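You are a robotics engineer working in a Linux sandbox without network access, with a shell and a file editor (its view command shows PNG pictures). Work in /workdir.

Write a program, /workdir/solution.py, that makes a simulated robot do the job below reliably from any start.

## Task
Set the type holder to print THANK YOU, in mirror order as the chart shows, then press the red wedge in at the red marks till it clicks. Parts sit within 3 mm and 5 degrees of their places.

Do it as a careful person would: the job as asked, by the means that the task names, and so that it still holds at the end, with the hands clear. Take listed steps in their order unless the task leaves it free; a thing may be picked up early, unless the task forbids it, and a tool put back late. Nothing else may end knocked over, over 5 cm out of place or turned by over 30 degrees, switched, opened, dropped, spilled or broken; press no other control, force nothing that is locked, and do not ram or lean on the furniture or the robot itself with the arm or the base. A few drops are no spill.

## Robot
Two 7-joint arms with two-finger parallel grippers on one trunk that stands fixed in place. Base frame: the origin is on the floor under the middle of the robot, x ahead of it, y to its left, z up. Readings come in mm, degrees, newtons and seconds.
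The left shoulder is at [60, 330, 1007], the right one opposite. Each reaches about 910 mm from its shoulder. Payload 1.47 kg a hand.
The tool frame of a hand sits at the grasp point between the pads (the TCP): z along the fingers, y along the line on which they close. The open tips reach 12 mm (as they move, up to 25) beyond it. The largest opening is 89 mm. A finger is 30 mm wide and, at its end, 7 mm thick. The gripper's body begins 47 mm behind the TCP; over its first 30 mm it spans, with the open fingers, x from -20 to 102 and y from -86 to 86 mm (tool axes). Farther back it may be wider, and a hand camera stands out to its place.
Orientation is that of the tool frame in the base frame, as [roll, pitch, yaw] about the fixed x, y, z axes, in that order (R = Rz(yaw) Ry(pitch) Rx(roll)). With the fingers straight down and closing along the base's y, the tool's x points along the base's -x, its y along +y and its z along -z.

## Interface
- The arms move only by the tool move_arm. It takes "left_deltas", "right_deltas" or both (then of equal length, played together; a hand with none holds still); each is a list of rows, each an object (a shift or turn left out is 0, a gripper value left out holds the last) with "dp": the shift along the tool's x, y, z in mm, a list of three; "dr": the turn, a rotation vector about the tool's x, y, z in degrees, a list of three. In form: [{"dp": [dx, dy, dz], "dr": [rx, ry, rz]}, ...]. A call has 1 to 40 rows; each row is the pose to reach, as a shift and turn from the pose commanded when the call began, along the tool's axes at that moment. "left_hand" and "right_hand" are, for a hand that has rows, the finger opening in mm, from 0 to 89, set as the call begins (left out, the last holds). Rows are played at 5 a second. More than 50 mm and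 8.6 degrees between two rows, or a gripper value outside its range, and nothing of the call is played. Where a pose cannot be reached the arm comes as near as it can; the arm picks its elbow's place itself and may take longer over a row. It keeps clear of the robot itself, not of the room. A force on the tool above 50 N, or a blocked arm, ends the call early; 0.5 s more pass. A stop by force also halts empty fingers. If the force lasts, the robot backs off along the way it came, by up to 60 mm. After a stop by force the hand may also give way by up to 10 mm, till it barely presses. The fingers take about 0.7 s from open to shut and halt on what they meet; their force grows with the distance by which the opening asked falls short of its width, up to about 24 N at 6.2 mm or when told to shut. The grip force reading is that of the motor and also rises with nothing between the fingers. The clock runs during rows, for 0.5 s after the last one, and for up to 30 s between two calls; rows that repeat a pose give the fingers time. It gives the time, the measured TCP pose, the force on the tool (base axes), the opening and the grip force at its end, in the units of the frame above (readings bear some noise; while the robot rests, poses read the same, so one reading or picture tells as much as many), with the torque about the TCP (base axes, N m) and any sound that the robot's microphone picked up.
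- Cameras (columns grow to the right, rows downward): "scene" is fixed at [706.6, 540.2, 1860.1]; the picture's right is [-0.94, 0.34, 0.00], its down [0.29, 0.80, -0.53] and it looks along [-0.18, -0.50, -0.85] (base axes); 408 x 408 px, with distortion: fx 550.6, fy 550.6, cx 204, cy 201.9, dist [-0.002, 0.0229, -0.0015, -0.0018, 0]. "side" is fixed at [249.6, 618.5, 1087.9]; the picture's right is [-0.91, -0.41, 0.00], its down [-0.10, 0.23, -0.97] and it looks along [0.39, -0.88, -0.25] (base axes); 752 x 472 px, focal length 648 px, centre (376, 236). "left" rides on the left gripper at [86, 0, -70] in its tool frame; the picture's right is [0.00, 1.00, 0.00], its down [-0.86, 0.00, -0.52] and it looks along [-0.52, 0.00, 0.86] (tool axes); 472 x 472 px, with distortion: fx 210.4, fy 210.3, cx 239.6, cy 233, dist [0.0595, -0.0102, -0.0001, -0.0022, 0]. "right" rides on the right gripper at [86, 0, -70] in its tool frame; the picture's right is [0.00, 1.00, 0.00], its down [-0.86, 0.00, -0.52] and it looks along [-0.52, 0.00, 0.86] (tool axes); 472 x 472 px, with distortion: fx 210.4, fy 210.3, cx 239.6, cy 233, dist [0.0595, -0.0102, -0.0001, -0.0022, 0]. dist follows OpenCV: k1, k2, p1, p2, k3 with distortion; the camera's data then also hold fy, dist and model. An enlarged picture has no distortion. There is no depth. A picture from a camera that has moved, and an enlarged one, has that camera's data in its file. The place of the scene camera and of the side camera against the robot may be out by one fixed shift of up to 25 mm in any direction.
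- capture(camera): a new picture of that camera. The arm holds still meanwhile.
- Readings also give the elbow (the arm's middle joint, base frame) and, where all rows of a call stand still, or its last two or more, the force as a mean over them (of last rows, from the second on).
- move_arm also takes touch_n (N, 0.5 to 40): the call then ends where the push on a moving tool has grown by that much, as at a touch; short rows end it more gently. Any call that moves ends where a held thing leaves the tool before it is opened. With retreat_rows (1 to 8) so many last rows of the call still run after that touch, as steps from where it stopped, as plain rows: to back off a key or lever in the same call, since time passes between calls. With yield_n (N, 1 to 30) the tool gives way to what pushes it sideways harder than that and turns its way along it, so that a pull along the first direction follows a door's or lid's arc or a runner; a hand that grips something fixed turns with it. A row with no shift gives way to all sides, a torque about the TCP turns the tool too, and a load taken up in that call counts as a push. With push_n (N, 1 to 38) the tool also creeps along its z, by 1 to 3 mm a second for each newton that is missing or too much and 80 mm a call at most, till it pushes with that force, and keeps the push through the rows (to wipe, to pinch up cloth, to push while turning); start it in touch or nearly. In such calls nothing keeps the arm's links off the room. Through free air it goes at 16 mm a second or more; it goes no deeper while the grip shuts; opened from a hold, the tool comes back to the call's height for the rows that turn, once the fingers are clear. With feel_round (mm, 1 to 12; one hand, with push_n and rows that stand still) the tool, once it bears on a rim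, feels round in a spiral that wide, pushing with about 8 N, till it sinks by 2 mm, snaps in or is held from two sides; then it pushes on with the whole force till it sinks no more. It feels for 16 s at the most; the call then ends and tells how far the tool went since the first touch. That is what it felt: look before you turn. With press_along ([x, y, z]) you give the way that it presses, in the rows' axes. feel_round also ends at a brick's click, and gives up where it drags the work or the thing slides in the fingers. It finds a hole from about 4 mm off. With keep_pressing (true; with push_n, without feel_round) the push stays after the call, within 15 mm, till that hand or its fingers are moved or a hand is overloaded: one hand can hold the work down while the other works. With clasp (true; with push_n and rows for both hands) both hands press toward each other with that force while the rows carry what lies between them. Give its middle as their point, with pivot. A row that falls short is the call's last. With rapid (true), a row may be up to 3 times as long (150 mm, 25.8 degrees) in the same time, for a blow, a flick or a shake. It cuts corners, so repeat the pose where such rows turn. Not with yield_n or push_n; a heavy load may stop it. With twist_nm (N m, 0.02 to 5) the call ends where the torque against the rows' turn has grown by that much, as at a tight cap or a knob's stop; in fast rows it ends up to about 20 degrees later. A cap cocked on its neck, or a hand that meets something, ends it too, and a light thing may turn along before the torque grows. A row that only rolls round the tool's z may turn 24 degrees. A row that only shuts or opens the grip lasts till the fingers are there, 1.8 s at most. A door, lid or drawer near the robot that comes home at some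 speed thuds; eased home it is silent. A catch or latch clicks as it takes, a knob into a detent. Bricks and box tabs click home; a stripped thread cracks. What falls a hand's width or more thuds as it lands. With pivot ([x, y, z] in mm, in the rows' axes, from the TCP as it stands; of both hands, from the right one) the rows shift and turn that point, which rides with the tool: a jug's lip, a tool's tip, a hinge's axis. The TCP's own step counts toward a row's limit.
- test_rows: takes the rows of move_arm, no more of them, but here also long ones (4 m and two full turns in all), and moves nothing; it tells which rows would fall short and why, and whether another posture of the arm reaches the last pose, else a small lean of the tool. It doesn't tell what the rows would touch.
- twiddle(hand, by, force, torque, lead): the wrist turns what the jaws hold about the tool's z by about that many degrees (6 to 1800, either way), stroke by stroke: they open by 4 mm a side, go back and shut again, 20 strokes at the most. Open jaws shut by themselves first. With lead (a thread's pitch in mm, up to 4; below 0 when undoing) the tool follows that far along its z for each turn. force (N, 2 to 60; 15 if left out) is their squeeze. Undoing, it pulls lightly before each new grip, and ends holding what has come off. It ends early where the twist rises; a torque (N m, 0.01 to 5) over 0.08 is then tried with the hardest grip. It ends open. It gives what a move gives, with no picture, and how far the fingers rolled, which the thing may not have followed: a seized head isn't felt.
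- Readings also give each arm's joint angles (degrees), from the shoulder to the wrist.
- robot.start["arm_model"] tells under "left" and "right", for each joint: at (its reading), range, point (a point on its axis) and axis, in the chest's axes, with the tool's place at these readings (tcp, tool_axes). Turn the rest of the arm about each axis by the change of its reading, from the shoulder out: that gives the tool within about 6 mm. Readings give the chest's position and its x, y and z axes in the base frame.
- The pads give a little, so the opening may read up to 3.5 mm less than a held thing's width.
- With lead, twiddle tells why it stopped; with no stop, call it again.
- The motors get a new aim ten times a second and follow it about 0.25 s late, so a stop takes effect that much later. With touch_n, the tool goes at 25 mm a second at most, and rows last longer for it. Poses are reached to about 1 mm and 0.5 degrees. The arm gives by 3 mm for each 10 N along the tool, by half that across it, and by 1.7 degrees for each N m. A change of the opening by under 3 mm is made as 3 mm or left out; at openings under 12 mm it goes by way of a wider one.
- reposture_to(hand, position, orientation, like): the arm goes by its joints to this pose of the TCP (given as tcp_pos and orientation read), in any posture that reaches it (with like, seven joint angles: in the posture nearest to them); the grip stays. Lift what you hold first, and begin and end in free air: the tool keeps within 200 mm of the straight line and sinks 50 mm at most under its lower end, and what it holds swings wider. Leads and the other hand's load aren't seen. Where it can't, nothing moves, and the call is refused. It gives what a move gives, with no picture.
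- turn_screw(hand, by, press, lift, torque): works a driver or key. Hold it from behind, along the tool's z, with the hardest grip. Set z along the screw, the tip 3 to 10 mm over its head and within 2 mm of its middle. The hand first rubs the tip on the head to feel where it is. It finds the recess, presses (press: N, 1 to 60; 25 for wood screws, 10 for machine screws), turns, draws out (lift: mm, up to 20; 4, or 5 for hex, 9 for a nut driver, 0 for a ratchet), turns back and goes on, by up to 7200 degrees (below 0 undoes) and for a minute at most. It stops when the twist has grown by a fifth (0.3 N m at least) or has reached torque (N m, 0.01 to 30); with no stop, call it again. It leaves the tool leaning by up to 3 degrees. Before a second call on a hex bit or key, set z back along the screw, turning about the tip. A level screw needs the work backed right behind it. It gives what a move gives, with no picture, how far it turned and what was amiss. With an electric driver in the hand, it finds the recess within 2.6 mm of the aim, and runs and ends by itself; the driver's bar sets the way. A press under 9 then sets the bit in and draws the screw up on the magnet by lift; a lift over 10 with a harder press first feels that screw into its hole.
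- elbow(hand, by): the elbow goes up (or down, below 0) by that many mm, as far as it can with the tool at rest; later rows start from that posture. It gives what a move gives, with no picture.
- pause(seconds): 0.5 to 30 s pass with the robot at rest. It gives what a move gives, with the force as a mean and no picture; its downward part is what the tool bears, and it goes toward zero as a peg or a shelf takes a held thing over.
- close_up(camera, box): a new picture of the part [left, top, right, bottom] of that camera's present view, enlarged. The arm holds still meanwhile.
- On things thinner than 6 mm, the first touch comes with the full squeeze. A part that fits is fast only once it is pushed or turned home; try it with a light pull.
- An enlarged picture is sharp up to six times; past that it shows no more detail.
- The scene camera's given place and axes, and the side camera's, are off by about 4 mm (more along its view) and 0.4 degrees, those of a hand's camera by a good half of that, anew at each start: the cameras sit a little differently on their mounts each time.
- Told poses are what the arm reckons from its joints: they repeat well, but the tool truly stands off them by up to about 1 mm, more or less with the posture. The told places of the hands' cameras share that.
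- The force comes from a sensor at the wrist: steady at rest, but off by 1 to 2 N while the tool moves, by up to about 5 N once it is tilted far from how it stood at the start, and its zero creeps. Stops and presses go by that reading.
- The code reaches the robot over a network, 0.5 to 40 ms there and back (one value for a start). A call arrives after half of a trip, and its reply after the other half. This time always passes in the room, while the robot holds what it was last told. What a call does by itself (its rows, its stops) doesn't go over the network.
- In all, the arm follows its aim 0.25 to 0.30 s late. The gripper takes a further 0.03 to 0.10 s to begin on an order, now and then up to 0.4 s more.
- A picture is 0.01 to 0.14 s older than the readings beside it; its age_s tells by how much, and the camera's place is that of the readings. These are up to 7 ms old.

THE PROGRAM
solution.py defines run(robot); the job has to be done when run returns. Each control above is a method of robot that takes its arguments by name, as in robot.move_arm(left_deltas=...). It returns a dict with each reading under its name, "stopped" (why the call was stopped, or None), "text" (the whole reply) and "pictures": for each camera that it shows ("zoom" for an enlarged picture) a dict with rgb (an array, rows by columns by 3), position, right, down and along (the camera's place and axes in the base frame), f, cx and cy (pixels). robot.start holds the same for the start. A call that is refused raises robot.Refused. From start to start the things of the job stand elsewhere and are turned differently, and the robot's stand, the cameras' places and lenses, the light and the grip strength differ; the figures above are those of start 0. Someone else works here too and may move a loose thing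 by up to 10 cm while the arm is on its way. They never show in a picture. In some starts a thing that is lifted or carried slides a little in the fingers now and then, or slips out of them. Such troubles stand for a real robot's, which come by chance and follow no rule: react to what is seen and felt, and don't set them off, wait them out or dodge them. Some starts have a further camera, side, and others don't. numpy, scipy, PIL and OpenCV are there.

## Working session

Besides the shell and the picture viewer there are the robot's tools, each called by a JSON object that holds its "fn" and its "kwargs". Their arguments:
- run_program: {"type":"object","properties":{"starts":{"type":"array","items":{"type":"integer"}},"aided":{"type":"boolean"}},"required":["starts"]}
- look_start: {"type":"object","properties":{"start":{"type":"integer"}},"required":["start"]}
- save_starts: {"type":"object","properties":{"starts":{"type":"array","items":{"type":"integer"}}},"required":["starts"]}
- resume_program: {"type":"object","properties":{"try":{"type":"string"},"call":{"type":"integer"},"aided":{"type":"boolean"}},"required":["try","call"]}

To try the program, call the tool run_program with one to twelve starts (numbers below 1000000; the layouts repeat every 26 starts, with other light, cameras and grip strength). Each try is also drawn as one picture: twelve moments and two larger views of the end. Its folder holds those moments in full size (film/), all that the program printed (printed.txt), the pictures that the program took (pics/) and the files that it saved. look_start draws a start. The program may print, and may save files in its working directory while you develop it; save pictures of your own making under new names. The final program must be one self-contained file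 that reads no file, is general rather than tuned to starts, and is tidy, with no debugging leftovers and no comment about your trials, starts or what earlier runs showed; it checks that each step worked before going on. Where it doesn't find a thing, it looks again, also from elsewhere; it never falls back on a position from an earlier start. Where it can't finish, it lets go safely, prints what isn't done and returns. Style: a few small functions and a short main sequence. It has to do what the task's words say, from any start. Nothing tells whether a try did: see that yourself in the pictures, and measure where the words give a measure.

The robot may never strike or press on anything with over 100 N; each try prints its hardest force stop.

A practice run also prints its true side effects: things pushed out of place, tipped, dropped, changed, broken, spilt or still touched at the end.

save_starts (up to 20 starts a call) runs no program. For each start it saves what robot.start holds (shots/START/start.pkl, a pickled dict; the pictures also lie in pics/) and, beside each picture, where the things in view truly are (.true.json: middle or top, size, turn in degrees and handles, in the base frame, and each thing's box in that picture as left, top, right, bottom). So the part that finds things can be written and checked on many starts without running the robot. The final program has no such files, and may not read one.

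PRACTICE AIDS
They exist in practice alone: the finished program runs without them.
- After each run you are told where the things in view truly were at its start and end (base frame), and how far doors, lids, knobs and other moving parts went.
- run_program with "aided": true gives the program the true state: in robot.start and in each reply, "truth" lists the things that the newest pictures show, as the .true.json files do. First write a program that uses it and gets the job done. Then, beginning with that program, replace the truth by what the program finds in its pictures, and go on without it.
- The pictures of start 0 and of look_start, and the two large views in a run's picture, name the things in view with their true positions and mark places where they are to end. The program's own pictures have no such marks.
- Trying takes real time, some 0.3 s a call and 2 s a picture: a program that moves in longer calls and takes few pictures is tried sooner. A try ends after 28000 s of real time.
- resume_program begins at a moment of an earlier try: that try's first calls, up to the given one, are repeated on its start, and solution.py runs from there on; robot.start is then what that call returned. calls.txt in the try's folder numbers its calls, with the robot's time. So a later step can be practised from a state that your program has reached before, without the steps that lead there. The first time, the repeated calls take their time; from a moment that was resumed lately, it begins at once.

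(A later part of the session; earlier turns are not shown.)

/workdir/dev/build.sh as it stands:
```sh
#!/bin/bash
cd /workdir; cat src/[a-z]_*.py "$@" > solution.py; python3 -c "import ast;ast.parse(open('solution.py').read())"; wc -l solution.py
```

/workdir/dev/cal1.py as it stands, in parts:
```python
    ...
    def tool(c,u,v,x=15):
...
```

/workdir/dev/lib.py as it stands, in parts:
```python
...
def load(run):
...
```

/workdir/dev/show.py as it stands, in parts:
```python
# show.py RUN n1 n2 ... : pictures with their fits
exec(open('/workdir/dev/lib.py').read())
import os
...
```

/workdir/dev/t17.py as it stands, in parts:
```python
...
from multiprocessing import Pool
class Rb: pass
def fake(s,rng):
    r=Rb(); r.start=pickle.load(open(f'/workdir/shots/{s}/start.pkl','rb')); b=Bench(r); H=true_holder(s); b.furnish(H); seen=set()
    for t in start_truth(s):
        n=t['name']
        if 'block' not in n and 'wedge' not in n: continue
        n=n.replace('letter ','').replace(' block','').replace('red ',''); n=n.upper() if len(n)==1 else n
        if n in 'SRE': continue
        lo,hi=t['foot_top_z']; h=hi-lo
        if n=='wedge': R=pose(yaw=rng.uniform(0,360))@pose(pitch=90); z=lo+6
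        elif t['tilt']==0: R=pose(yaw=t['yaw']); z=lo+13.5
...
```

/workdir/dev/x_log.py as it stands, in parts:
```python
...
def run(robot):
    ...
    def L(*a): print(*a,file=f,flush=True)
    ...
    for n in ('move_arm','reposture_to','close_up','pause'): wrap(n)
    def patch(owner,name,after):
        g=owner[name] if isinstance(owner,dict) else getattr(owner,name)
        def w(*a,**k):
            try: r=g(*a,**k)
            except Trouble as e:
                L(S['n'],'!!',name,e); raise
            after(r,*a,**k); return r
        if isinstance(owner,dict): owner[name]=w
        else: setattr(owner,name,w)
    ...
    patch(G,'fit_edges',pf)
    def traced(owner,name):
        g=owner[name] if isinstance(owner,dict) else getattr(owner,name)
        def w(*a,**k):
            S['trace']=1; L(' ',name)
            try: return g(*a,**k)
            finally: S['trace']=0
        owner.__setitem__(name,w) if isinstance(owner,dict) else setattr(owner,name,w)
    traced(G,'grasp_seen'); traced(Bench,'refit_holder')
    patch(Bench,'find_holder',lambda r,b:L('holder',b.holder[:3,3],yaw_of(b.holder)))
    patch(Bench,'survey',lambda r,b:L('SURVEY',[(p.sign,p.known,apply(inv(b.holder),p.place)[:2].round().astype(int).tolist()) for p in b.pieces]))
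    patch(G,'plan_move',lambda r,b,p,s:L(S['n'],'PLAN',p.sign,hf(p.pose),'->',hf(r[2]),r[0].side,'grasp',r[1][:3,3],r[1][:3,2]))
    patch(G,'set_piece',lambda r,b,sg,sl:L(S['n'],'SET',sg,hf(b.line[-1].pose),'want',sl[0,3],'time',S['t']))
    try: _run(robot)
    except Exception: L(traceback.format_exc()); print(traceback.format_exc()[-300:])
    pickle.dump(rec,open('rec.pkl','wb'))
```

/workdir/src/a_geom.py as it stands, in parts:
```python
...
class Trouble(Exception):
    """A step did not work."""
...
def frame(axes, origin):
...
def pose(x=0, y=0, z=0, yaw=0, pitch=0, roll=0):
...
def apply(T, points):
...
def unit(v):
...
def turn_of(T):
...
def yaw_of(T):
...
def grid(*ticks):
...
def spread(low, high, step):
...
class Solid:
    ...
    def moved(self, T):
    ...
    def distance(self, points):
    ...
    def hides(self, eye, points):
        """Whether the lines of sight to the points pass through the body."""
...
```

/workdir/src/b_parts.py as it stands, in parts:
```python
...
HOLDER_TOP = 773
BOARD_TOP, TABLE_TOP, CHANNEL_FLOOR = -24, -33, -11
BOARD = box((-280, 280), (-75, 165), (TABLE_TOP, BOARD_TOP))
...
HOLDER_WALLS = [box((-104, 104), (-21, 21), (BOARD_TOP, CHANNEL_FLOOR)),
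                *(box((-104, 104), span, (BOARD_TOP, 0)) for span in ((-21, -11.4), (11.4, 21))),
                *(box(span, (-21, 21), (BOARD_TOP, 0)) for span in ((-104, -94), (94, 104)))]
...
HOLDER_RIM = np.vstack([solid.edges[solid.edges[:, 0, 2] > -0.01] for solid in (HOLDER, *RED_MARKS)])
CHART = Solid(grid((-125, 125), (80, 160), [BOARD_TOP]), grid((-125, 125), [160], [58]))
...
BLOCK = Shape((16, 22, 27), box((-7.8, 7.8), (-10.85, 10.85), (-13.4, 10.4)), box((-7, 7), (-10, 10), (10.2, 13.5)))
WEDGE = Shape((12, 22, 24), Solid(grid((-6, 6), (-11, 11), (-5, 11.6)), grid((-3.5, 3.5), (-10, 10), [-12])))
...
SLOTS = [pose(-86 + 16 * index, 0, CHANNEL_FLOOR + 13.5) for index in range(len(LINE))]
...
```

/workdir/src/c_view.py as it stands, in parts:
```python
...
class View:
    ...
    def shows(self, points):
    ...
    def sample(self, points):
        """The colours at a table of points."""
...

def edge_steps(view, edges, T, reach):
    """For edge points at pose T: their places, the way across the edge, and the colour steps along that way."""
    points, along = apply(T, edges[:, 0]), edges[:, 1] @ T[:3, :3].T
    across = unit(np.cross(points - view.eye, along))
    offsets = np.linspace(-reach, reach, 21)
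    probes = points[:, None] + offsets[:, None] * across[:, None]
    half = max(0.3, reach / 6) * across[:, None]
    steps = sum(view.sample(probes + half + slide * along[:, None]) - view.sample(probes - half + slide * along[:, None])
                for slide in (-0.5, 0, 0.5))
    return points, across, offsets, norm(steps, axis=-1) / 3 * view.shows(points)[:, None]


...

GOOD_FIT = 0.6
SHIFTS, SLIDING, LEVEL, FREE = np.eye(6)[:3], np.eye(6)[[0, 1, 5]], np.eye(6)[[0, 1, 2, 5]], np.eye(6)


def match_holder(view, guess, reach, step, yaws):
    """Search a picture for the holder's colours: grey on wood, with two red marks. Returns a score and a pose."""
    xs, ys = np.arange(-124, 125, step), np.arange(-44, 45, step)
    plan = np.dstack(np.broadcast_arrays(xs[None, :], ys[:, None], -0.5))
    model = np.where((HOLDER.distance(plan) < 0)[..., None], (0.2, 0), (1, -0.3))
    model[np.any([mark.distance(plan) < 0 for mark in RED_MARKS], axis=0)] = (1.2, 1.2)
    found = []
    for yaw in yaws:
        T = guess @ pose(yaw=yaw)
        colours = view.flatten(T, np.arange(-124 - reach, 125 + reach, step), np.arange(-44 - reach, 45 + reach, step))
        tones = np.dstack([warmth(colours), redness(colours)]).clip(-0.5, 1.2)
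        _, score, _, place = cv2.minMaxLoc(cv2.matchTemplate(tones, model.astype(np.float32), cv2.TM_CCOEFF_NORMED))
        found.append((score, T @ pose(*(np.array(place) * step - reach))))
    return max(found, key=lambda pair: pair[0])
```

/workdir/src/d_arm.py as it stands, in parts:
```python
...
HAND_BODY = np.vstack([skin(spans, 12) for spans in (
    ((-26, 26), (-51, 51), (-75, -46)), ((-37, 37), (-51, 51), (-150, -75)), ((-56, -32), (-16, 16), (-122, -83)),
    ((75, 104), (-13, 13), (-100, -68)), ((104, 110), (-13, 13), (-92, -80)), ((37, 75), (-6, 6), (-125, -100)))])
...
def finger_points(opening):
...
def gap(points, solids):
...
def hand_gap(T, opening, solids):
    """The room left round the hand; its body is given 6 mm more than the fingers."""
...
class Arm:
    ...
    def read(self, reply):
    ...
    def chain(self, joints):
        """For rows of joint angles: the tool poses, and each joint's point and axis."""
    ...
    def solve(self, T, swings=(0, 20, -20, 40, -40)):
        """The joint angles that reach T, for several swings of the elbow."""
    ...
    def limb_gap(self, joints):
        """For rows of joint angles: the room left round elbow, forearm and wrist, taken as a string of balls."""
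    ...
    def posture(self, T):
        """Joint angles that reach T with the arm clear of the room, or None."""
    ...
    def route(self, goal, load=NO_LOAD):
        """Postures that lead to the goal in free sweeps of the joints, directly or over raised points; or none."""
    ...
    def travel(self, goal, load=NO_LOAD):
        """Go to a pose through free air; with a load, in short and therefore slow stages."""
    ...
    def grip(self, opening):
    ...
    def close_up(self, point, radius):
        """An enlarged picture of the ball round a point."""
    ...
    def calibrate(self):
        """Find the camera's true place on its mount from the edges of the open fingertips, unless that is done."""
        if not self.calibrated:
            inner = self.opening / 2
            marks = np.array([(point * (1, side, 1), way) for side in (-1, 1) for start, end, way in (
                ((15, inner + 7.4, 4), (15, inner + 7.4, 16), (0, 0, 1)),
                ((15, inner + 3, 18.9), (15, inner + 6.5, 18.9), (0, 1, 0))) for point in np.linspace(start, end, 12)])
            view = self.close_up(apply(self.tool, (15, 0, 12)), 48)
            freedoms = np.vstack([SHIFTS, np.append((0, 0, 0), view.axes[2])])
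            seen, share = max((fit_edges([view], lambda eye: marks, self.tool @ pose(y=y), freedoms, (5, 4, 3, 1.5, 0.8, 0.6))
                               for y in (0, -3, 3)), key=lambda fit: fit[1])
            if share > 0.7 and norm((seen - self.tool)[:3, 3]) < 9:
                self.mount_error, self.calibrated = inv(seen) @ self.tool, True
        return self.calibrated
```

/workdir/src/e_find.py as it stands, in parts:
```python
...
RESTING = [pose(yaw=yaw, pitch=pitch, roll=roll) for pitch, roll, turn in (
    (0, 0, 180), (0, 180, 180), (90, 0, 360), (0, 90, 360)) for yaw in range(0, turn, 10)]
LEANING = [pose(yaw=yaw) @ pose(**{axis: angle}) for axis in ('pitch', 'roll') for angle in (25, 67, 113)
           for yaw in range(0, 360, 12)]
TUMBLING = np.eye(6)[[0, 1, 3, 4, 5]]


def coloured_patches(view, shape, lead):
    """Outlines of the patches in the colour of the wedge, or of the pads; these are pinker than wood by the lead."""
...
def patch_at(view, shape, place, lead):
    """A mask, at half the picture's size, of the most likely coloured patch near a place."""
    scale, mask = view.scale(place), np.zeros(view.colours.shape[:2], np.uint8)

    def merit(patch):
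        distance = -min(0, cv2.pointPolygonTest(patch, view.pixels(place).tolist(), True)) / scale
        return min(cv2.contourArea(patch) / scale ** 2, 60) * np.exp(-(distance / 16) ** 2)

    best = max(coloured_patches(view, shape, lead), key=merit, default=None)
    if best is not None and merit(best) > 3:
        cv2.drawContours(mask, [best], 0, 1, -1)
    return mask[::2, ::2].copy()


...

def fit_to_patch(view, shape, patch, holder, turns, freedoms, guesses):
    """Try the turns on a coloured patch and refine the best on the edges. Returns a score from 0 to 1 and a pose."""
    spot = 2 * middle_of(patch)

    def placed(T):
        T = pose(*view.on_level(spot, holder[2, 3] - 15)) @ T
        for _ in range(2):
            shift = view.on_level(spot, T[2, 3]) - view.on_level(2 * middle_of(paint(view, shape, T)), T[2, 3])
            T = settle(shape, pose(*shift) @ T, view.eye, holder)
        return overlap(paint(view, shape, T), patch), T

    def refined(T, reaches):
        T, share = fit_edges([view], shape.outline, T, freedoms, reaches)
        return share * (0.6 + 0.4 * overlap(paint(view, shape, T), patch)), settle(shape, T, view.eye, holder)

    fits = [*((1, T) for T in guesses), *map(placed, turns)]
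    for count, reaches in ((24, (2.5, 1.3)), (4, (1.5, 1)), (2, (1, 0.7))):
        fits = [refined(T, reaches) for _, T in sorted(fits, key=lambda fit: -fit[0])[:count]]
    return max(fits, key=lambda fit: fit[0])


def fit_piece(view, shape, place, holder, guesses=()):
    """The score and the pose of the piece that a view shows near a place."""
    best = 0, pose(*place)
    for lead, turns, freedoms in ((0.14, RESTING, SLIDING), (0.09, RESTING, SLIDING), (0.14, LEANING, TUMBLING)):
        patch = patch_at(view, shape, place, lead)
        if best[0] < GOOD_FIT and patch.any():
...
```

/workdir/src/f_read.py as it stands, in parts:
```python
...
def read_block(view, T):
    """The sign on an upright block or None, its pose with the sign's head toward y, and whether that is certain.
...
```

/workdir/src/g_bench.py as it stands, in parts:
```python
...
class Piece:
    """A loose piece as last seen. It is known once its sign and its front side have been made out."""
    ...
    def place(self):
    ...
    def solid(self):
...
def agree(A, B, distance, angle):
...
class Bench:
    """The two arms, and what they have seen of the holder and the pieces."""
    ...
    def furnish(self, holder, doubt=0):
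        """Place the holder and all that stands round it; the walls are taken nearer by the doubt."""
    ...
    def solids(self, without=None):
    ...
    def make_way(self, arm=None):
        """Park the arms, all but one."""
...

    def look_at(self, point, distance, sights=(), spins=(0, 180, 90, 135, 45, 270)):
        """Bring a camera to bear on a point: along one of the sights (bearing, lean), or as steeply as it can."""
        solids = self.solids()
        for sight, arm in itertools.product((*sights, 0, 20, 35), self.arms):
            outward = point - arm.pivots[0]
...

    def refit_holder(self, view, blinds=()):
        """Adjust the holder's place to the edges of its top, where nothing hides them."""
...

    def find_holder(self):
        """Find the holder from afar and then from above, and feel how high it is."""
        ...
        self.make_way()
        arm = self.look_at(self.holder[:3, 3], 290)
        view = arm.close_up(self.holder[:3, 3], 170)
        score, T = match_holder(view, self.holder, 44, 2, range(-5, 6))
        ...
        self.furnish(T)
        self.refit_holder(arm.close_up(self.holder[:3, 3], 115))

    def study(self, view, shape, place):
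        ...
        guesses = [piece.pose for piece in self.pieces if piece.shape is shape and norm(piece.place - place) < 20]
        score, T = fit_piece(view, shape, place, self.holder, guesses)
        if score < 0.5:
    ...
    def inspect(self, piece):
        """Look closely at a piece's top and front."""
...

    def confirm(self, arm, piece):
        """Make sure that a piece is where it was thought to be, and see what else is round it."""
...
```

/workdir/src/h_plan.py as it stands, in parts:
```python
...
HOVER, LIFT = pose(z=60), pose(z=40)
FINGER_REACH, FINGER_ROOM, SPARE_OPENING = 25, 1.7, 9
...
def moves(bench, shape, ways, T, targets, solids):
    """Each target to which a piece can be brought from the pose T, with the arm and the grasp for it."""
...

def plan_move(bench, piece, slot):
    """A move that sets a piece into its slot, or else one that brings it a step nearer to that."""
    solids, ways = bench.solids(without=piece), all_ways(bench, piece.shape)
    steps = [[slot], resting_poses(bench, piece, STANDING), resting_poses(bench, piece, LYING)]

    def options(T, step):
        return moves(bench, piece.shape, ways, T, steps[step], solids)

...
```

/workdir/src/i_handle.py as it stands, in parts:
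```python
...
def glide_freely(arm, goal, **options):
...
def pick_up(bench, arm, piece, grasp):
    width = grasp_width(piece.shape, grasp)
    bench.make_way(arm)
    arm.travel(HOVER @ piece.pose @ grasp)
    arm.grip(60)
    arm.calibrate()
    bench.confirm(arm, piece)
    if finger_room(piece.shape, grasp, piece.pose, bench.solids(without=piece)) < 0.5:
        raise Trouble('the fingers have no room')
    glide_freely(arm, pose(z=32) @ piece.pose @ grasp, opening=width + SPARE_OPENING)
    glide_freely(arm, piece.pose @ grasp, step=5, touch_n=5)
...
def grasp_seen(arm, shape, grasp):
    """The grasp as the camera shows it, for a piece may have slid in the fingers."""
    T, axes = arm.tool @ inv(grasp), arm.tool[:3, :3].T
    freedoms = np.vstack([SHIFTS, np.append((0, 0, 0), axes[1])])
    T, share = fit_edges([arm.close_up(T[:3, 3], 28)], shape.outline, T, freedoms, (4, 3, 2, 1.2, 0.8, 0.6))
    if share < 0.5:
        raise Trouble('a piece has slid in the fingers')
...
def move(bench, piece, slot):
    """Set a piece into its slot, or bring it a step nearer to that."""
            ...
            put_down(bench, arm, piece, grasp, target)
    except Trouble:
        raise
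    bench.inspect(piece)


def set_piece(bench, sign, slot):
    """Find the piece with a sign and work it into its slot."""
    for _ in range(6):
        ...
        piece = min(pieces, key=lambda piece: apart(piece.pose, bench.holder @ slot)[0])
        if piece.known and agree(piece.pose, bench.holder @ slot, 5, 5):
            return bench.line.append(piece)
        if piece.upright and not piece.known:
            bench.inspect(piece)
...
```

View /workdir/v/a.png

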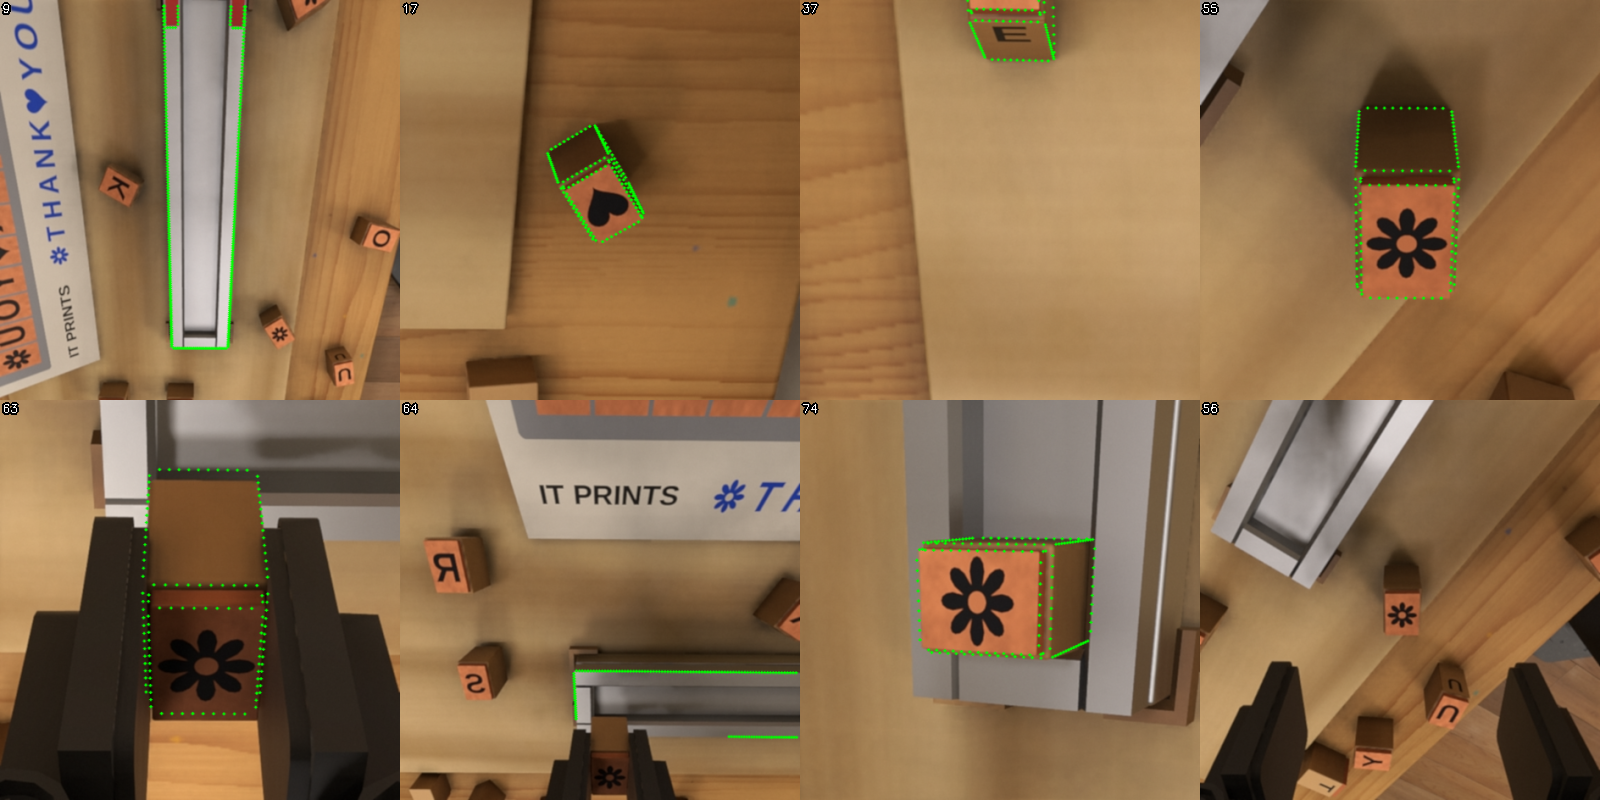

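```bash
cd /workdir; python3 - <<'E'
s=open('src/c_view.py').read()
a=s.index('def edge_steps'); b=s.index('GOOD_FIT =')
s=s[:a]+'''def edge_offsets(view, points, along, reach):
    """For points on edges: the way across the edge, how far that way the colours step, and how clearly."""
    across, offsets = unit(np.cross(points - view.eye, along)), np.linspace(-reach, reach, 21)
    probes, half = points[:, None] + offsets[:, None] * across[:, None], max(0.3, reach / 6) * across[:, None]
    steps = norm(sum(view.sample(probes + slide + half) - view.sample(probes + slide - half)
                     for slide in np.multiply.outer((-0.5, 0, 0.5), along[:, None])), axis=-1) / 3
    peaks = (steps / (steps.max(1, keepdims=True) + 1e-6) * np.exp(-0.5 * (offsets / reach) ** 2)) ** 12
    return across, peaks @ offsets / (peaks.sum(1) + 1e-12), np.minimum(np.ptp(steps, axis=1) / 0.12, 1)


def fit_edges(view, edges_from, T, freedoms, reaches, blinds=()):
    """Pull a model onto the edges in a view. Returns the share of its edges that were found, and its pose.

    edges_from(eye) gives the model's edge points that face the eye, and the blinds may hide some of these.
    The rows of freedoms are the motions (shift, turn) that the model may make.
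    """
    for reach in reaches:
        edges = edges_from(apply(inv(T), view.eye))
        points = apply(T, edges[:, 0])
        seen = np.all([view.shows(points), *(~blind.hides(view.eye, points) for blind in blinds)], axis=0)
        if seen.sum() < 20:
            return 0, T
        across, offsets, weights = edge_offsets(view, points[seen], edges[seen, 1] @ T[:3, :3].T, reach)
        rows, motion = np.hstack([across, np.cross(points[seen] - T[:3, 3], across)]) @ freedoms.T, np.zeros(len(freedoms))
        for scale in (1, 0.7, 0.5):
            trust = weights / (1 + ((offsets - rows @ motion) / (scale * reach)) ** 2) ** 2
            motion = np.linalg.solve((rows.T * trust) @ rows + 0.05 * np.eye(len(motion)), (rows.T * trust) @ offsets)
        shift, turn = np.split(motion @ freedoms, 2)
        T = frame(Rotation.from_rotvec(turn).as_matrix() @ T[:3, :3], T[:3, 3] + shift)
    return trust.mean(), T


def best(scored):
    return max(scored, key=lambda entry: entry[0])


'''+s[b:]
s=s.replace("return max(found, key=lambda pair: pair[0])","return best(found)")
s=s.replace("SHIFTS, SLIDING, LEVEL, FREE = np.eye(6)[:3], np.eye(6)[[0, 1, 5]], np.eye(6)[[0, 1, 2, 5]], np.eye(6)","SLIDING, TUMBLING = np.eye(6)[[0, 1, 5]], np.eye(6)[[0, 1, 3, 4, 5]]")
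s=s.replace('''def match_holder''','''def shifts_and_turn(axis):
    return np.vstack([np.eye(6)[:3], np.append((0, 0, 0), axis)])


def match_holder''')
open('src/c_view.py','w').write(s)

s=open('src/d_arm.py').read()
a=s.index('            freedoms = np.vstack([SHIFTS'); b=s.index('            if share > 0.7')
s=s[:a]+'''            share, seen = best(fit_edges(view, lambda eye: marks, self.tool @ pose(y=y), shifts_and_turn(view.axes[2]),
                                         (5, 4, 3, 1.5, 0.8, 0.6)) for y in (0, -3, 3))
'''+s[b:]
open('src/d_arm.py','w').write(s)

s=open('src/e_find.py').read()
s=s.replace("TUMBLING = np.eye(6)[[0, 1, 3, 4, 5]]\n","")
s=s.replace('''    best = max(coloured_patches(view, shape, lead), key=merit, default=None)
    if best is not None and merit(best) > 3:
        cv2.drawContours(mask, [best], 0, 1, -1)''','''    patch = max(coloured_patches(view, shape, lead), key=merit, default=None)
    if patch is not None and merit(patch) > 3:
        cv2.drawContours(mask, [patch], 0, 1, -1)''')
s=s.replace("T, share = fit_edges([view], shape.outline, T, freedoms, reaches)","share, T = fit_edges(view, shape.outline, T, freedoms, reaches, blinds)")
s=s.replace("turns, freedoms, guesses):","turns, freedoms, guesses, blinds):")
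s=s.replace("return max(fits, key=lambda fit: fit[0])","return best(fits)")
a=s.index('def fit_piece')
s=s[:a]+'''def fit_piece(view, shape, place, holder, guesses, blinds):
    """The score and the pose of the piece that a view shows near a place."""
    found = 0, pose(*place)
    for lead, turns, freedoms in ((0.14, RESTING, SLIDING), (0.09, RESTING, SLIDING), (0.14, LEANING, TUMBLING)):
        patch = patch_at(view, shape, place, lead)
        if found[0] < GOOD_FIT and patch.any():
            fit = fit_to_patch(view, shape, patch, holder, turns, freedoms, guesses, blinds)
            found = fit if fit[0] > found[0] + 0.04 else found
    return found
'''
open('src/e_find.py','w').write(s)

s=open('src/g_bench.py').read()
a=s.index('    def refit_holder'); b=s.index('    def find_holder')
s=s[:a]+'''    def blinds(self, place):
        """What may hide a part of a piece at a place."""
        return ([piece.solid() for piece in self.pieces if 12 < norm(piece.place - place) < 60]
                + [wall.moved(self.holder) for wall in HOLDER_WALLS[1:] if wall.distance(apply(inv(self.holder), place)) < 30])

    def refit_holder(self, view, blinds=()):
        """Adjust the holder's place to the edges of its top."""
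        blinds = [*blinds, *(piece.solid() for piece in self.pieces), CHART.moved(self.holder)]
        share, T = fit_edges(view, lambda eye: HOLDER_RIM, self.holder, SLIDING, (3, 2, 1.2, 0.8, 0.6), blinds)
        if share < 0.5:
            raise Trouble('the holder is not where it was')
        self.furnish(T)

'''+s[b:]
s=s.replace("self.holder, guesses)","self.holder, guesses, self.blinds(place))")
s=s.replace("arm = self.look_at(self.holder[:3, 3], 290)\n","arm = self.look_at(self.holder[:3, 3], 290, spins=(90, 135, 45, 0, 180))\n")
s=s.replace("self.refit_holder(arm.close_up(self.holder[:3, 3], 115))","self.refit_holder(arm.close_up(self.holder[:3, 3], 125))")
s=s.replace('''    def confirm(''','''    def holds(self, piece, slot):
        """Whether a look from the front shows the piece sitting in its slot, the right way round."""
        arm = self.look_at(piece.place, 170, [(yaw_of(self.holder) + 90, 25)], spins=(90, 135, 45, 0, 180))
        self.refit_holder(arm.close_up(piece.place, 110))
        view = arm.close_up(piece.place, 30)
        share, T = best(fit_edges(view, piece.shape.outline, self.holder @ slot @ pose(x), SLIDING, (1.5, 1, 0.7),
                                  self.blinds(piece.place)) for x in (0, -2, 2))
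        sign, turned, _ = read_block(view, T) if piece.shape is BLOCK else ('wedge', T, True)
        if share < 0.5 or sign != piece.sign:
            return False
        piece.pose = T if sign == 'flower' else turned
        return agree(piece.pose, self.holder @ slot, 2.5, 4)

    def confirm(''')
open('src/g_bench.py','w').write(s)

s=open('src/i_handle.py').read()
a=s.index('    T, axes = arm.tool @ inv(grasp)'); b=s.index('    if share < 0.5')
s=s[:a]+'''    view, freedoms = arm.close_up((arm.tool @ inv(grasp))[:3, 3], 28), shifts_and_turn(arm.tool[:3, 1])
    share, T = best(fit_edges(view, shape.outline, arm.tool @ pose(x, 0, z, pitch=turn) @ inv(grasp), freedoms, (1.5, 1, 0.6))
                    for x, z, turn in grid((0, -3, 3), (0, -3, 3), (0, -8, 8)))
'''+s[b:]
s=s.replace('''    except Trouble:
        raise
    bench.inspect(piece)
''','''    except Trouble:
        raise
    if target is goal and (piece.shape is WEDGE or bench.holds(piece, slot)):
        bench.line.append(piece)
    else:
        bench.inspect(piece)
''')
s=s.replace('''        if piece.known and agree(piece.pose, bench.holder @ slot, 5, 5):
            return bench.line.append(piece)
''','')
s=s.replace('''            move(bench, piece, slot)
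    raise''','''            move(bench, piece, slot)
        if piece in bench.line:
            return
    raise''')
open('src/i_handle.py','w').write(s)

s=open('src/h_plan.py').read()
s=s.replace('''    def options(T, step):
        return moves(bench, piece.shape, ways, T, steps[step], solids)''','''    square = [(arm, grasps) for arm, grasps in ways if grasps[0][2, 2] < -0.9 and abs(grasps[0][1, 1]) > 0.9]

    def options(T, step):
        return moves(bench, piece.shape, ways if step else square, T, steps[step], solids)''')
open('src/h_plan.py','w').write(s)

s=open('dev/x_log.py').read()
a=s.index("    def pf("); b=s.index("    def traced")
s=s[:a]+'''    def pb(r,sc):
        pass
    def pf(r,v,ef,T,fr,re,bl=()):
        if S.get('trace'):
            p=apply(r[1],ef(apply(inv(r[1]),v.eye))[:,0]); p=p[np.all([v.shows(p),*(~b.hides(v.eye,p) for b in bl)],axis=0)]
            S.setdefault('fits',[]).append((r[0],r[1],T,(S['n'],'edges',p,v.axes,v.eye,v.focal,v.centre)))
    patch(G,'fit_edges',pf)
    def traced(owner,name):
        g=owner[name] if isinstance(owner,dict) else getattr(owner,name)
        def w(*a,**k):
            S['trace']=S.get('trace',0)+1; S['fits']=[]
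            try: return g(*a,**k)
            finally:
                S['trace']-=1
                if S['fits']:
                    sc,T,T0,r=max(S['fits'],key=lambda f:f[0]); T0=S['fits'][0][2]; rec.append(r)
                    L(S['n'],' ',name,round(sc,2),'n',len(r[2]),'d',(T-T0)[:3,3]@S['b'].holder[:3,:3],turn_of(inv(T0)@T)); S['fits']=[]
        owner.__setitem__(name,w) if isinstance(owner,dict) else setattr(owner,name,w)
    traced(G,'grasp_seen'); traced(Bench,'refit_holder'); traced(Bench,'holds')
'''+s[s.index("    patch(Bench,'find_holder'"):]
open('dev/x_log.py','w').write(s)
E
bash dev/build.sh dev/x_log.py
```

```text
1062 solution.py
```

{"fn": "run_program", "kwargs": {"starts": [0]}}

```text
start 0: the program ran to its end; ended at 195 s after 145 calls; force stops 0; side effects: none; picture: runs/013_start0/film.png
truly, at the start (base frame, mm): flower block middle [578.0, -201.0, 762.0], turned -60.0 degrees; letter u block middle [516.0, 24.0, 753.0], turned 15.0 degrees; letter o block middle [511.0, -80.0, 753.0], turned -102.0 degrees; letter y block middle [528.0, 77.0, 753.0], turned -62.0 degrees; heart block middle [608.0, -407.0, 753.0], turned 126.0 degrees; letter k block middle [682.0, -110.0, 762.0], turned -119.0 degrees; letter n block middle [525.0, -238.0, 748.0], turned -54.0 degrees; letter a block middle [740.0, 126.0, 762.0], turned -72.0 degrees; letter h block middle [526.0, -386.0, 748.0], turned 4.0 degrees; letter t block middle [539.0, 118.0, 751.0], turned 89.0 degrees; flower block middle [573.0, -14.0, 762.0], turned -145.0 degrees; red wedge middle [727.0, -332.0, 755.0], turned -24.0 degrees; cream washer middle [542.0, 260.0, 758.0], turned -90.0 degrees; type holder middle [631.0, -105.0, 761.0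], turned -90.0 degrees; letter e block middle [646.0, 147.0, 762.0], turned -90.0 degrees; letter s block middle [646.0, 51.0, 762.0], turned -90.0 degrees
truly, at the end (base frame, mm): flower block middle [578.0, -201.0, 762.0], turned -60.0 degrees; letter u block middle [631.0, -34.0, 776.0], turned -90.0 degrees; letter o block middle [631.0, -50.0, 776.0], turned -90.0 degrees; letter y block middle [631.0, -66.0, 776.0], turned -90.0 degrees; heart block middle [608.0, -407.0, 753.0], turned 126.0 degrees; letter k block middle [682.0, -110.0, 762.0], turned -119.0 degrees; letter n block middle [525.0, -238.0, 748.0], turned -54.0 degrees; letter a block middle [740.0, 126.0, 762.0], turned -73.0 degrees; letter h block middle [526.0, -386.0, 748.0], turned 4.0 degrees; letter t block middle [539.0, 118.0, 751.0], turned 89.0 degrees; flower block middle [631.0, -18.0, 776.0], turned -90.0 degrees; red wedge middle [727.0, -332.0, 755.0], turned -24.0 degrees; type holder middle [631.0, -105.0, 761.0], turned -90.0 degrees; type board middle [676.0, -105.0, 747.0], turned -90.0 degrees; letter s block middle [646.0, 51.0, 762.0], turned -90.0 degrees; letter r block middle [701.0, 51.0, 762.0], turned -90.0 degrees
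vel(HOVER @ piece.pose @ grasp)
    ~~~~~~~~~~^^^^^^^^^^^^^^^^^^^^^^^^^^^^
  File "solution.py", line 1023, in w
    try: r=g(*a,**k)
           ~^^^^^^^^
  File "solution.py", line 398, in travel
    raise Trouble('there is no free way to a pose')
<run_path>.Trouble: there is no free way to a pose
```

```bash
cd /workdir; sed -n '/^SURVEY/,$p' runs/013_start0/log.txt | cut -c1-170 | sed -n '2,100p'
```

```text
47 PLAN flower [-91.2 -58.3 -10.6] y-55.6 t0.0 -> [-86.   -0.    2.5] y-0.0 t0.0 right grasp [-0.  0. 25.] [ 0.  0. -1.]
49   tr l [-485.1 -238.6  254.4] y179.6 t0.1d [ -9 -28   1 134   0  75  81] 
51   tr r [-90.9 -58.6  73.7] y124.5 t0.1d [31 32  1 93 -1 55 -3] 
52   gl r [-90.4 -58.5  74.3] y124.5 t0.1d e [ 0.8 -0.2 -0.1] F [-0.2  0.   0. ] w 60.0   
53  fit B 0.77 [-90.7 -58.3 -10.6] y124.0 t0.0
55   gl r [-91.1 -58.4  46.2] y124.0 t0.2d e [-0.4 -0.1 -0.2] F [ 0.3 -0.   0. ] w 30.8   
56   gl r [-90.2 -58.3  14.7] y124.0 t0.1d e [0.5 0.  0.3] F [0.3 0.1 0.2] w 30.8 5  
57   gl r [-90.3 -58.3  14.8] y124.0 t0.1d e [0.4 0.  0.4] F [0.2 0.1 0.2] w 22.0   
58   gl r [-90.7 -58.4  74.4] y124.0 t0.1d e [ 0.  -0.1  0. ] F [-0.1  0.3 -0.2] w 22.0   
59   tr r [-86.3   0.7  67.7] y180.0 t0.2d [ 29  43  -1  76   0  61 -62] 
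60   gl r [-86.3  -0.   67.6] y179.9 t0.2d e [-0.3 -0.   0.1] F [-0.  -0.1 -0.2] w 22.0   
61   grasp_seen 0.64 n 126 d [ 1.7  0.4 -1.6] [0.  2.1 0. ]
62   refit_holder 0.78 n 63 d [ 0.3 -0.3  0. ] [ 0.   0.  -0.4]
63   gl r [-85.7  -0.1  50.9] y-179.9 t2.1d e [-0.1  0.3 -0.2] F [ 0.4 -0.1 -0.2] w 22.0   
64   gl r [-85.9  -0.2  42. ] y-179.9 t2.0d e [-0.3  0.2 -0.1] F [ 0.1  0.  -0.1] w 22.0 5  
65   gl r [-85.6  -0.5  31.6] y-179.9 t2.0d e [ 0.  -0.1  0.5] F [ 0.1 -0.1 -0.2] w 22.0 8  
66   gl r [-87.5  -0.4  30.9] y-179.9 t2.1d e [ 4.1  0.  -0.2] F [ 1.1  0.4 -0.2] w 22.0 2 stopped in row 9 (right hand): the force on the tool changed 
67   gl r [-87.2  -0.2  29. ] y-179.9 t2.0d e [0.3 0.2 3.1] F [0.4 0.3 0.7] w 22.0 3 stopped in row 7 (right hand): the force on the tool changed 
68   gl r [-87.2  -0.1  29. ] y-179.9 t2.0d e [-0.   0.1  0. ] F [0.1 0.2 0. ] w 31.2   
69   gl r [-87.3  -0.2  88.9] y-179.9 t2.0d e [-0.1 -0.  -0.1] F [-0.1 -0.1  0. ] w 31.2   
70   tr r [ -86.  -105.7   63.5] y90.3 t25.2d [ 37  18  -2 124 -39  22  70] 
71   gl r [ -85.8 -105.5   63.5] y90.0 t25.1d e [ 0.2  0.2 -0. ] F [-0.   0.2  0. ] w 60.0   
72   refit_holder 0.66 n 211 d [-0.4 -0.3  0. ] [0.  0.  0.1]
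   read flower True
73   holds 0.75 n 108 d [0.2 0.4 0. ] [ 0.   0.  -0.6]
73 SET flower [-85.8   0.4   2.5] y-0.6 t0.0 want -86.0 time 84.3
73 PLAN U [-129.2 -115.1  -19.6] y104.6 t0.0 -> [-70.    0.    2.5] y0.0 t0.0 right grasp [ 9.2  0.  25. ] [ 0.  0. -1.]
74   tr r [-131.6 -106.3   65.9] y-75.3 t0.1d [  34   30    4   98   -2   52 -156] 
75   gl r [-131.5 -106.2   65.9] y-75.4 t0.1d e [-0.  -0.1  0.5] F [0.2 0.  0. ] w 60.0   
76  fit B 0.69 [-129.1 -113.9  -19.6] y105.1 t0.0
78   gl r [-131.2 -104.4   37.4] y-74.9 t0.1d e [0.3 0.6 0. ] F [0. 0. 0.] w 31.2   
79   gl r [-131.9 -105.2    5.4] y-74.9 t0.1d e [-0.4 -0.2  0. ] F [-0.   0.1 -0.2] w 31.2 5  
80   gl r [-131.9 -105.2    5.4] y-74.9 t0.1d e [-0.4 -0.2  0. ] F [0.2 0.2 0.1] w 22.0   
81   gl r [-131.5 -104.5   65.7] y-74.9 t0.1d e [0.  0.5 0.3] F [ 0.3 -0.1 -0.2] w 22.0   
83   tr r [-60.8  -0.1  67.8] y-179.8 t0.1d [ 26  40   1  81  -1  59 -63] 
84   gl r [-60.9  -0.1  68.1] y-179.7 t0.1d e [-0.1 -0.1  0.6] F [ 0.2 -0.1 -0.3] w 22.0   
85   grasp_seen 0.68 n 126 d [-0.   0.6 -0.2] [-0.   0.2  0. ]
86   refit_holder 0.74 n 97 d [0.4 0.3 0. ] [ 0.   0.  -0.1]
87   gl r [-57.7  -0.2  50.3] y179.8 t0.1d e [0.1 0.3 0.6] F [0.4 0.3 0.4] w 22.0   
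88   gl r [-57.6  -0.4  40.4] y179.8 t0.3d e [ 0.2  0.1 -0.3] F [-0.   0.1 -0.2] w 22.0 5  
89   gl r [-57.7  -0.4  29.9] y179.8 t0.3d e [0.1 0.1 0.2] F [0.2 0.  0.1] w 22.0 8  
90   gl r [-60.7  -0.2  29.8] y179.8 t0.3d e [3.1 0.3 0.1] F [1.4 0.3 0. ] w 22.0 2 stopped in row 10 (right hand): the force on the tool change 
91   gl r [-60.5  -0.3  28.5] y179.8 t0.3d e [ 0.2 -0.1  3.7] F [0.4 0.3 0.5] w 22.0 3 stopped in row 7 (right hand): the force on the tool changed 
92   gl r [-60.7  -0.5  28.3] y179.8 t0.3d e [-0.2 -0.2 -0.2] F [ 0.1  0.2 -0.1] w 31.2   
93   gl r [-60.6  -0.1  88.5] y179.8 t0.3d e [-0.1  0.2  0. ] F [ 0.3  0.2 -0.1] w 31.2   
94   tr r [ -70.9 -105.8   63.5] y90.0 t24.9d [ 34  17  -1 126 -40  21  69] 
95   gl r [ -70.5 -105.7   63.3] y90.0 t24.9d e [-0.5 -0.  -0.2] F [ 0.2  0.3 -0.1] w 60.0   
96   refit_holder 0.65 n 232 d [-0.3 -0.6  0. ] [0. 0. 0.]
   read U True
97   holds 0.69 n 109 d [0.1 0.6 0. ] [ 0.   0.  -0.6]
97 SET U [-69.9   0.6   2.5] y-0.6 t0.0 want -70.0 time 123.6
97 PLAN O [ -25.9 -119.2  -19.6] y-10.6 t0.0 -> [-54.    0.    2.5] y-0.0 t0.0 right grasp [ 9.2  0.  25. ] [ 0.  0. -1.]
98   tr r [ -17.  -120.6   65.4] y169.3 t0.3d [ 28  17   0 118   0  45 -51] 
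99   gl r [ -17.  -120.7   65.4] y169.2 t0.3d e [-0.1  0.2  0. ] F [ 0.2  0.  -0.4] w 60.0   
100  fit B 0.8 [ -24.5 -119.1  -19.6] y168.1 t0.0
102   gl r [ -15.4 -120.7   37.7] y168.2 t0.1d e [0.1 0.3 0.3] F [ 0.2  0.  -0.2] w 31.2   
103   gl r [ -15.5 -120.9    5.5] y168.2 t0.1d e [0.  0.1 0.1] F [0.1 0.4 0.2] w 30.8 5  
104   gl r [ -15.5 -120.9    5.4] y168.2 t0.1d e [0.  0.1 0. ] F [0.1 0.1 0. ] w 22.0   
105   gl r [ -16.  -120.5   65.2] y168.2 t0.1d e [-0.5  0.5 -0.2] F [0.3 0.2 0. ] w 22.0   
107   tr r [-44.7   0.1  67.3] y-179.8 t0.2d [ 23  39   3  83  -2  58 -64] 
108   gl r [-44.7   0.1  67.5] y-179.9 t0.1d e [0.1 0.1 0. ] F [-0.   0.1 -0.1] w 22.0   
109   grasp_seen 0.79 n 126 d [0.5 0.4 0.2] [ 0.  -0.1  0. ]
110   refit_holder 0.73 n 119 d [0.2 0.7 0. ] [0. 0. 0.]
111   gl r [-42.5  -0.8  49.2] y-179.9 t0.0d e [-0.2 -0.4 -0.1] F [ 0.3  0.2 -0.2] w 22.0   
112   gl r [-42.3   0.2  40.4] y-179.9 t0.1d e [-0.   0.6  0.1] F [0.1 0.2 0.1] w 22.0 5  
113   gl r [-42.5  -0.4  29.5] y-179.9 t0.1d e [-0.2  0.   0.2] F [-0.   0.3 -0.2] w 22.0 8  
114   gl r [-45.4  -0.3  29.4] y-179.9 t0.1d e [2.9 0.1 0.1] F [1.4 0.2 0. ] w 22.0 2 stopped in row 11 (right hand): the force on the tool change 
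115   gl r [-45.5  -0.   28.4] y-179.9 t0.0d e [-0.1  0.3  4. ] F [0.7 0.4 0.4] w 22.0 3 stopped in row 6 (right hand): the force on the tool changed 
116   gl r [-45.7  -0.1  28.4] y-179.9 t0.0d e [-0.2 -0.1  0. ] F [0.1 0.2 0. ] w 31.2   
117   gl r [-45.5  -0.1  88.7] y-179.9 t0.0d e [ 0.  -0.1  0.3] F [ 0.1  0.1 -0.2] w 31.2   
118   tr r [ -54.6 -105.9   63.9] y90.3 t24.9d [ 33  15  -1 128 -40  20  68] 
119   gl r [ -54.7 -105.6   63.8] y90.3 t25.0d e [-0.7  0.1  0.3] F [ 0.1  0.2 -0.3] w 60.0   
120   refit_holder 0.64 n 254 d [-0.4 -0.5  0. ] [ 0.  0. -0.]
   read O True
121   holds 0.75 n 110 d [0.  0.6 0. ] [ 0.   0.  -0.2]
121 SET O [-54.    0.6   2.5] y-0.2 t0.0 want -54.0 time 159.3
121 PLAN Y [-182.4 -103.2  -19.6] y27.7 t0.0 -> [-38.   -0.    2.5] y-0.0 t0.0 right grasp [ 9.2  0.  25. ] [ 0.  0. -1.]
122   tr r [-174.1  -99.    65. ] y-152.4 t0.0d [ 38  36   2  88  -2  56 -76] 
123   gl r [-174.1  -98.9   65.3] y-152.4 t0.0d e [ 0.2  0.1 -0.1] F [-0.   0.5 -0.2] w 60.0   
124  fit B 0.76 [-181.3 -102.3  -19.6] y-151.7 t0.0
126   gl r [-173.1  -97.4   37. ] y-151.9 t0.0d e [ 0.1  0.6 -0.4] F [ 0.1  0.3 -0.2] w 31.2   
127   gl r [-173.3  -98.     5.6] y-151.9 t0.0d e [-0.1 -0.   0.2] F [0.1 0.1 0. ] w 31.2 5  
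128   gl r [-173.3  -98.     5.7] y-151.9 t0.0d e [-0.1 -0.   0.3] F [0.1 0.3 0.3] w 22.0   
129   gl r [-173.7  -98.4   65.8] y-151.9 t0.0d e [-0.5 -0.4  0.4] F [-0.   0.2 -0.3] w 22.0   
131   tr r [-28.4   0.3  67.7] y-179.9 t0.2d [ 25  37  -2  86   1  57 -66] 
132   gl r [-28.9   0.2  67.4] y-179.7 t0.1d e [-0.1  0.2 -0.1] F [ 0.3  0.  -0.2] w 22.0   
133   grasp_seen 0.69 n 126 d [ 0.5  0.5 -0.1] [0.  0.3 0. ]
134   refit_holder 0.67 n 139 d [0.5 0.6 0. ] [0. 0. 0.]
135   gl r [-27.1  -0.6  49.5] y-179.7 t0.1d e [-0.7 -0.2 -0.2] F [ 0.3  0.3 -0.2] w 22.0   
136   gl r [-26.3  -0.6  40.7] y-179.7 t0.1d e [ 0.1 -0.2  0. ] F [ 0.2  0.4 -0.2] w 22.0 5  
137   gl r [-26.1  -0.3  29.8] y-179.7 t0.1d e [0.3 0.1 0.1] F [-0.1  0.3 -0.1] w 22.0 8  
138   gl r [-29.4  -0.3  30. ] y-179.8 t0.2d e [3.  0.1 0.3] F [ 1.2  0.5 -0.3] w 22.0 2 stopped in row 11 (right hand): the force on the tool change 
139   gl r [-29.5  -0.2  28.5] y-179.7 t0.2d e [-0.1  0.1  3.5] F [0.7 0.5 0.4] w 22.0 3 stopped in row 5 (right hand): the force on the tool changed 
140   gl r [-29.7  -0.4  28.5] y-179.7 t0.2d e [-0.2 -0.2  0. ] F [0.4 0.2 0. ] w 31.2   
141   gl r [-30.   -0.9  88. ] y-179.7 t0.2d e [-0.5 -0.7 -0.5] F [ 0.3  0.2 -0.1] w 31.2   
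142   tr r [ -38.1 -105.6   63.8] y90.1 t24.9d [ 31  14  -1 130 -40  18  67] 
143   gl r [ -38.1 -105.6   63.8] y90.1 t24.9d e [-0.1  0.2  0.3] F [ 0.4  0.3 -0.4] w 60.0   
144   refit_holder 0.64 n 279 d [-0.6 -0.5  0. ] [ 0.  0. -0.]
   read Y True
```

```bash
cd /workdir; export OMP_NUM_THREADS=1; sed -i 's/CHANNEL_FLOOR = -24, -33, -11/CHANNEL_FLOOR = -24, -33, -10/' src/b_parts.py; grep PLAN runs/013_start0/log.txt | tail -1; cat > dev/t18.py <<'E'
import sys; sys.argv=['x','0']; __name__='x'
exec(open('/workdir/dev/t17.py').read())
b=fake(0,np.random.default_rng(0)); p=[p for p in b.pieces if p.sign=='heart'][0]
a,g,T=plan_move(b,p,b.holder@SLOTS[4]); goal=HOVER@p.pose@g
print(apply(inv(b.holder),goal[:3,3]),(inv(b.holder)@goal)[:3,:3],a.solve(goal),a.limb_gap(a.solve(goal)))
a.joints=np.array([31,14,-1,130,-40,18,67.]); a.aim=a.tool=a.chain(a.joints[None])[0][0]
for w in (60,31):
    a.opening=w; print(w,hand_gap(goal,w,b.solids()),a.route(goal))
E
python3 dev/t18.py
```

```text
145 PLAN heart [301.6 -22.7 -19.6] y-146.5 t0.0 -> [250.  -40.  -10.6] y-0.0 t0.0 right grasp [ 0.   1.5 22.9] [ 0.   0.3 -0.9]
[298.03 -25.89  67.44] [[ 0.76  0.59  0.28]
 [ 0.55 -0.81  0.2 ]
 [ 0.34  0.   -0.94]] [[ -4.25  18.     0.   120.38 -29.62  31.87  73.75]
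 [-23.25  19.28  20.   119.43 -39.32  35.2   80.14]
 [ 15.14  18.91 -20.   121.19 -18.59  29.44  66.16]
 [-41.45  23.43  40.   118.26 -49.73  40.35  86.51]
 [ 34.81  22.87 -40.   121.73  -2.8   27.98  55.  ]] [  3.   -26.18  22.87 -60.4   35.25]
60 1.8436547695436616 [array([ 31.,  14.,  -1., 130., -40.,  18.,  67.]), array([ 34.81,  22.87, -40.  , 121.73,  -2.8 ,  27.98,  55.  ])]
31 1.8436547695436616 [array([ 31.,  14.,  -1., 130., -40.,  18.,  67.]), array([ 34.81,  22.87, -40.  , 121.73,  -2.8 ,  27.98,  55.  ])]
```

```bash
cd /workdir; export OMP_NUM_THREADS=1; cat > dev/t18.py <<'E'
import sys; sys.argv=['x','0']; __name__='x'
exec(open('/workdir/dev/t17.py').read())
b=fake(0,np.random.default_rng(0)); p=[p for p in b.pieces if p.sign=='heart'][0]; p.pose=b.holder@pose(301.6,-22.7,-19.6,yaw=-146.5)
a,g,T=plan_move(b,p,b.holder@SLOTS[4]); goal=HOVER@p.pose@g
print(apply(inv(b.holder),goal[:3,3]),(inv(b.holder)@goal)[:3,:3],a.limb_gap(a.solve(goal)))
a.joints=np.array([31,14,-1,130,-40,18,67.]); a.aim=a.tool=a.chain(a.joints[None])[0][0]
for w in (60,31):
    a.opening=w; print(w,hand_gap(goal,w,b.solids()),a.route(goal))
    J=spread(a.joints,a.posture(goal),3); c=np.vstack([finger_points(w),HAND_BODY]); sw=np.array([apply(T,c) for T in a.chain(J)[0]])
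    print(gap(sw,b.solids()).min(1).round(),a.limb_gap(J).round())
E
python3 dev/t18.py
```

```text
[295.42 -26.79  67.5 ] [[ 0.78  0.55  0.29]
 [ 0.52 -0.83  0.19]
 [ 0.34  0.   -0.94]] [  4.34 -24.89  27.13 -59.12  38.9 ]
60 3.029169509636745 [array([ 31.,  14.,  -1., 130., -40.,  18.,  67.]), array([ 35.2 ,  23.02, -40.  , 121.25,  -3.72,  29.17,  58.56])]
[42. 41. 40. 40. 34. 27. 26. 25. 24. 23. 23. 27. 35. 50. 53. 47. 44. 43. 28.  9.] [85. 84. 83. 82. 81. 80. 79. 78. 78. 77. 76. 76. 75. 75. 75. 75. 73. 62. 50. 39.]
31 3.029169509636745 [array([ 31.,  14.,  -1., 130., -40.,  18.,  67.]), array([ 35.2 ,  23.02, -40.  , 121.25,  -3.72,  29.17,  58.56])]
[40. 38. 37. 38. 35. 28. 22. 21. 21. 20. 23. 30. 44. 49. 51. 44. 42. 40. 28.  9.] [85. 84. 83. 82. 81. 80. 79. 78. 78. 77. 76. 76. 75. 75. 75. 75. 73. 62. 50. 39.]
```

```bash
cd /workdir; python3 - <<'E'
s=open('dev/x_log.py').read()
s=s.replace("L(S['n'],'!!',name,e); raise","L(S['n'],'!!',name,e); dump(name,a); raise")
s=s.replace("    def patch(owner","""    def dump(name,a):
        b=S['b']
        pickle.dump(dict(holder=b.holder,pieces=[(p.shape is WEDGE,p.pose,p.sign,p.known,p in b.line) for p in b.pieces],arms=[(x.joints,x.aim,x.tool,x.opening) for x in b.arms],args=[x.pose if isinstance(x,Piece) else x for x in a if isinstance(x,(np.ndarray,Piece))]),open(f"state_{S['n']}_{name}.pkl",'wb'))
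    def patch(owner""",1)
open('dev/x_log.py','w').write(s)
open('dev/lib.py','a').write('''
class Rb: pass
def restore(run,name='*'):
    run=sorted(glob.glob('/workdir/runs/'+run+'*'))[-1]; D=pickle.load(open(sorted(glob.glob(run+f'/state_{name}.pkl'))[0],'rb'))
    r=Rb(); r.start=pickle.load(open(f"/workdir/shots/{int(run.split('start')[1])%26}/start.pkl",'rb')); b=Bench(r); b.furnish(D['holder'])
    for w,T,sg,kn,ln in D['pieces']:
        p=Piece(WEDGE if w else BLOCK,T); p.sign,p.known=sg,kn; b.pieces.append(p); b.line+=[p]*ln
    for a,x in zip(b.arms,D['arms']): a.joints,a.aim,a.tool,a.opening=x
    return b,D['args']
''')
s=open('src/i_handle.py').read()
s=s.replace('''    bench.make_way(arm)
    arm.travel(HOVER @ piece.pose @ grasp)
    arm.grip(60)
    arm.calibrate()
''','''    if not arm.calibrated:
        bench.look_at(piece.place, 290, arms=[arm])
    bench.make_way(arm)
    arm.grip(width + SPARE_OPENING)
    arm.travel(HOVER @ piece.pose @ grasp)
    glide_freely(arm, arm.aim)
''')
s=s.replace("piece.pose @ grasp, opening=width + SPARE_OPENING)","piece.pose @ grasp)")
open('src/i_handle.py','w').write(s)
s=open('src/g_bench.py').read()
s=s.replace("spins=(0, 180, 90, 135, 45, 270)):","spins=(0, 180, 90, 135, 45, 270), arms=None):").replace("(*sights, 0, 20, 35), self.arms)","(*sights, 0, 20, 35), arms or self.arms)")
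open('src/g_bench.py','w').write(s)
E
bash dev/build.sh dev/x_log.py
```

```text
1067 solution.py
```

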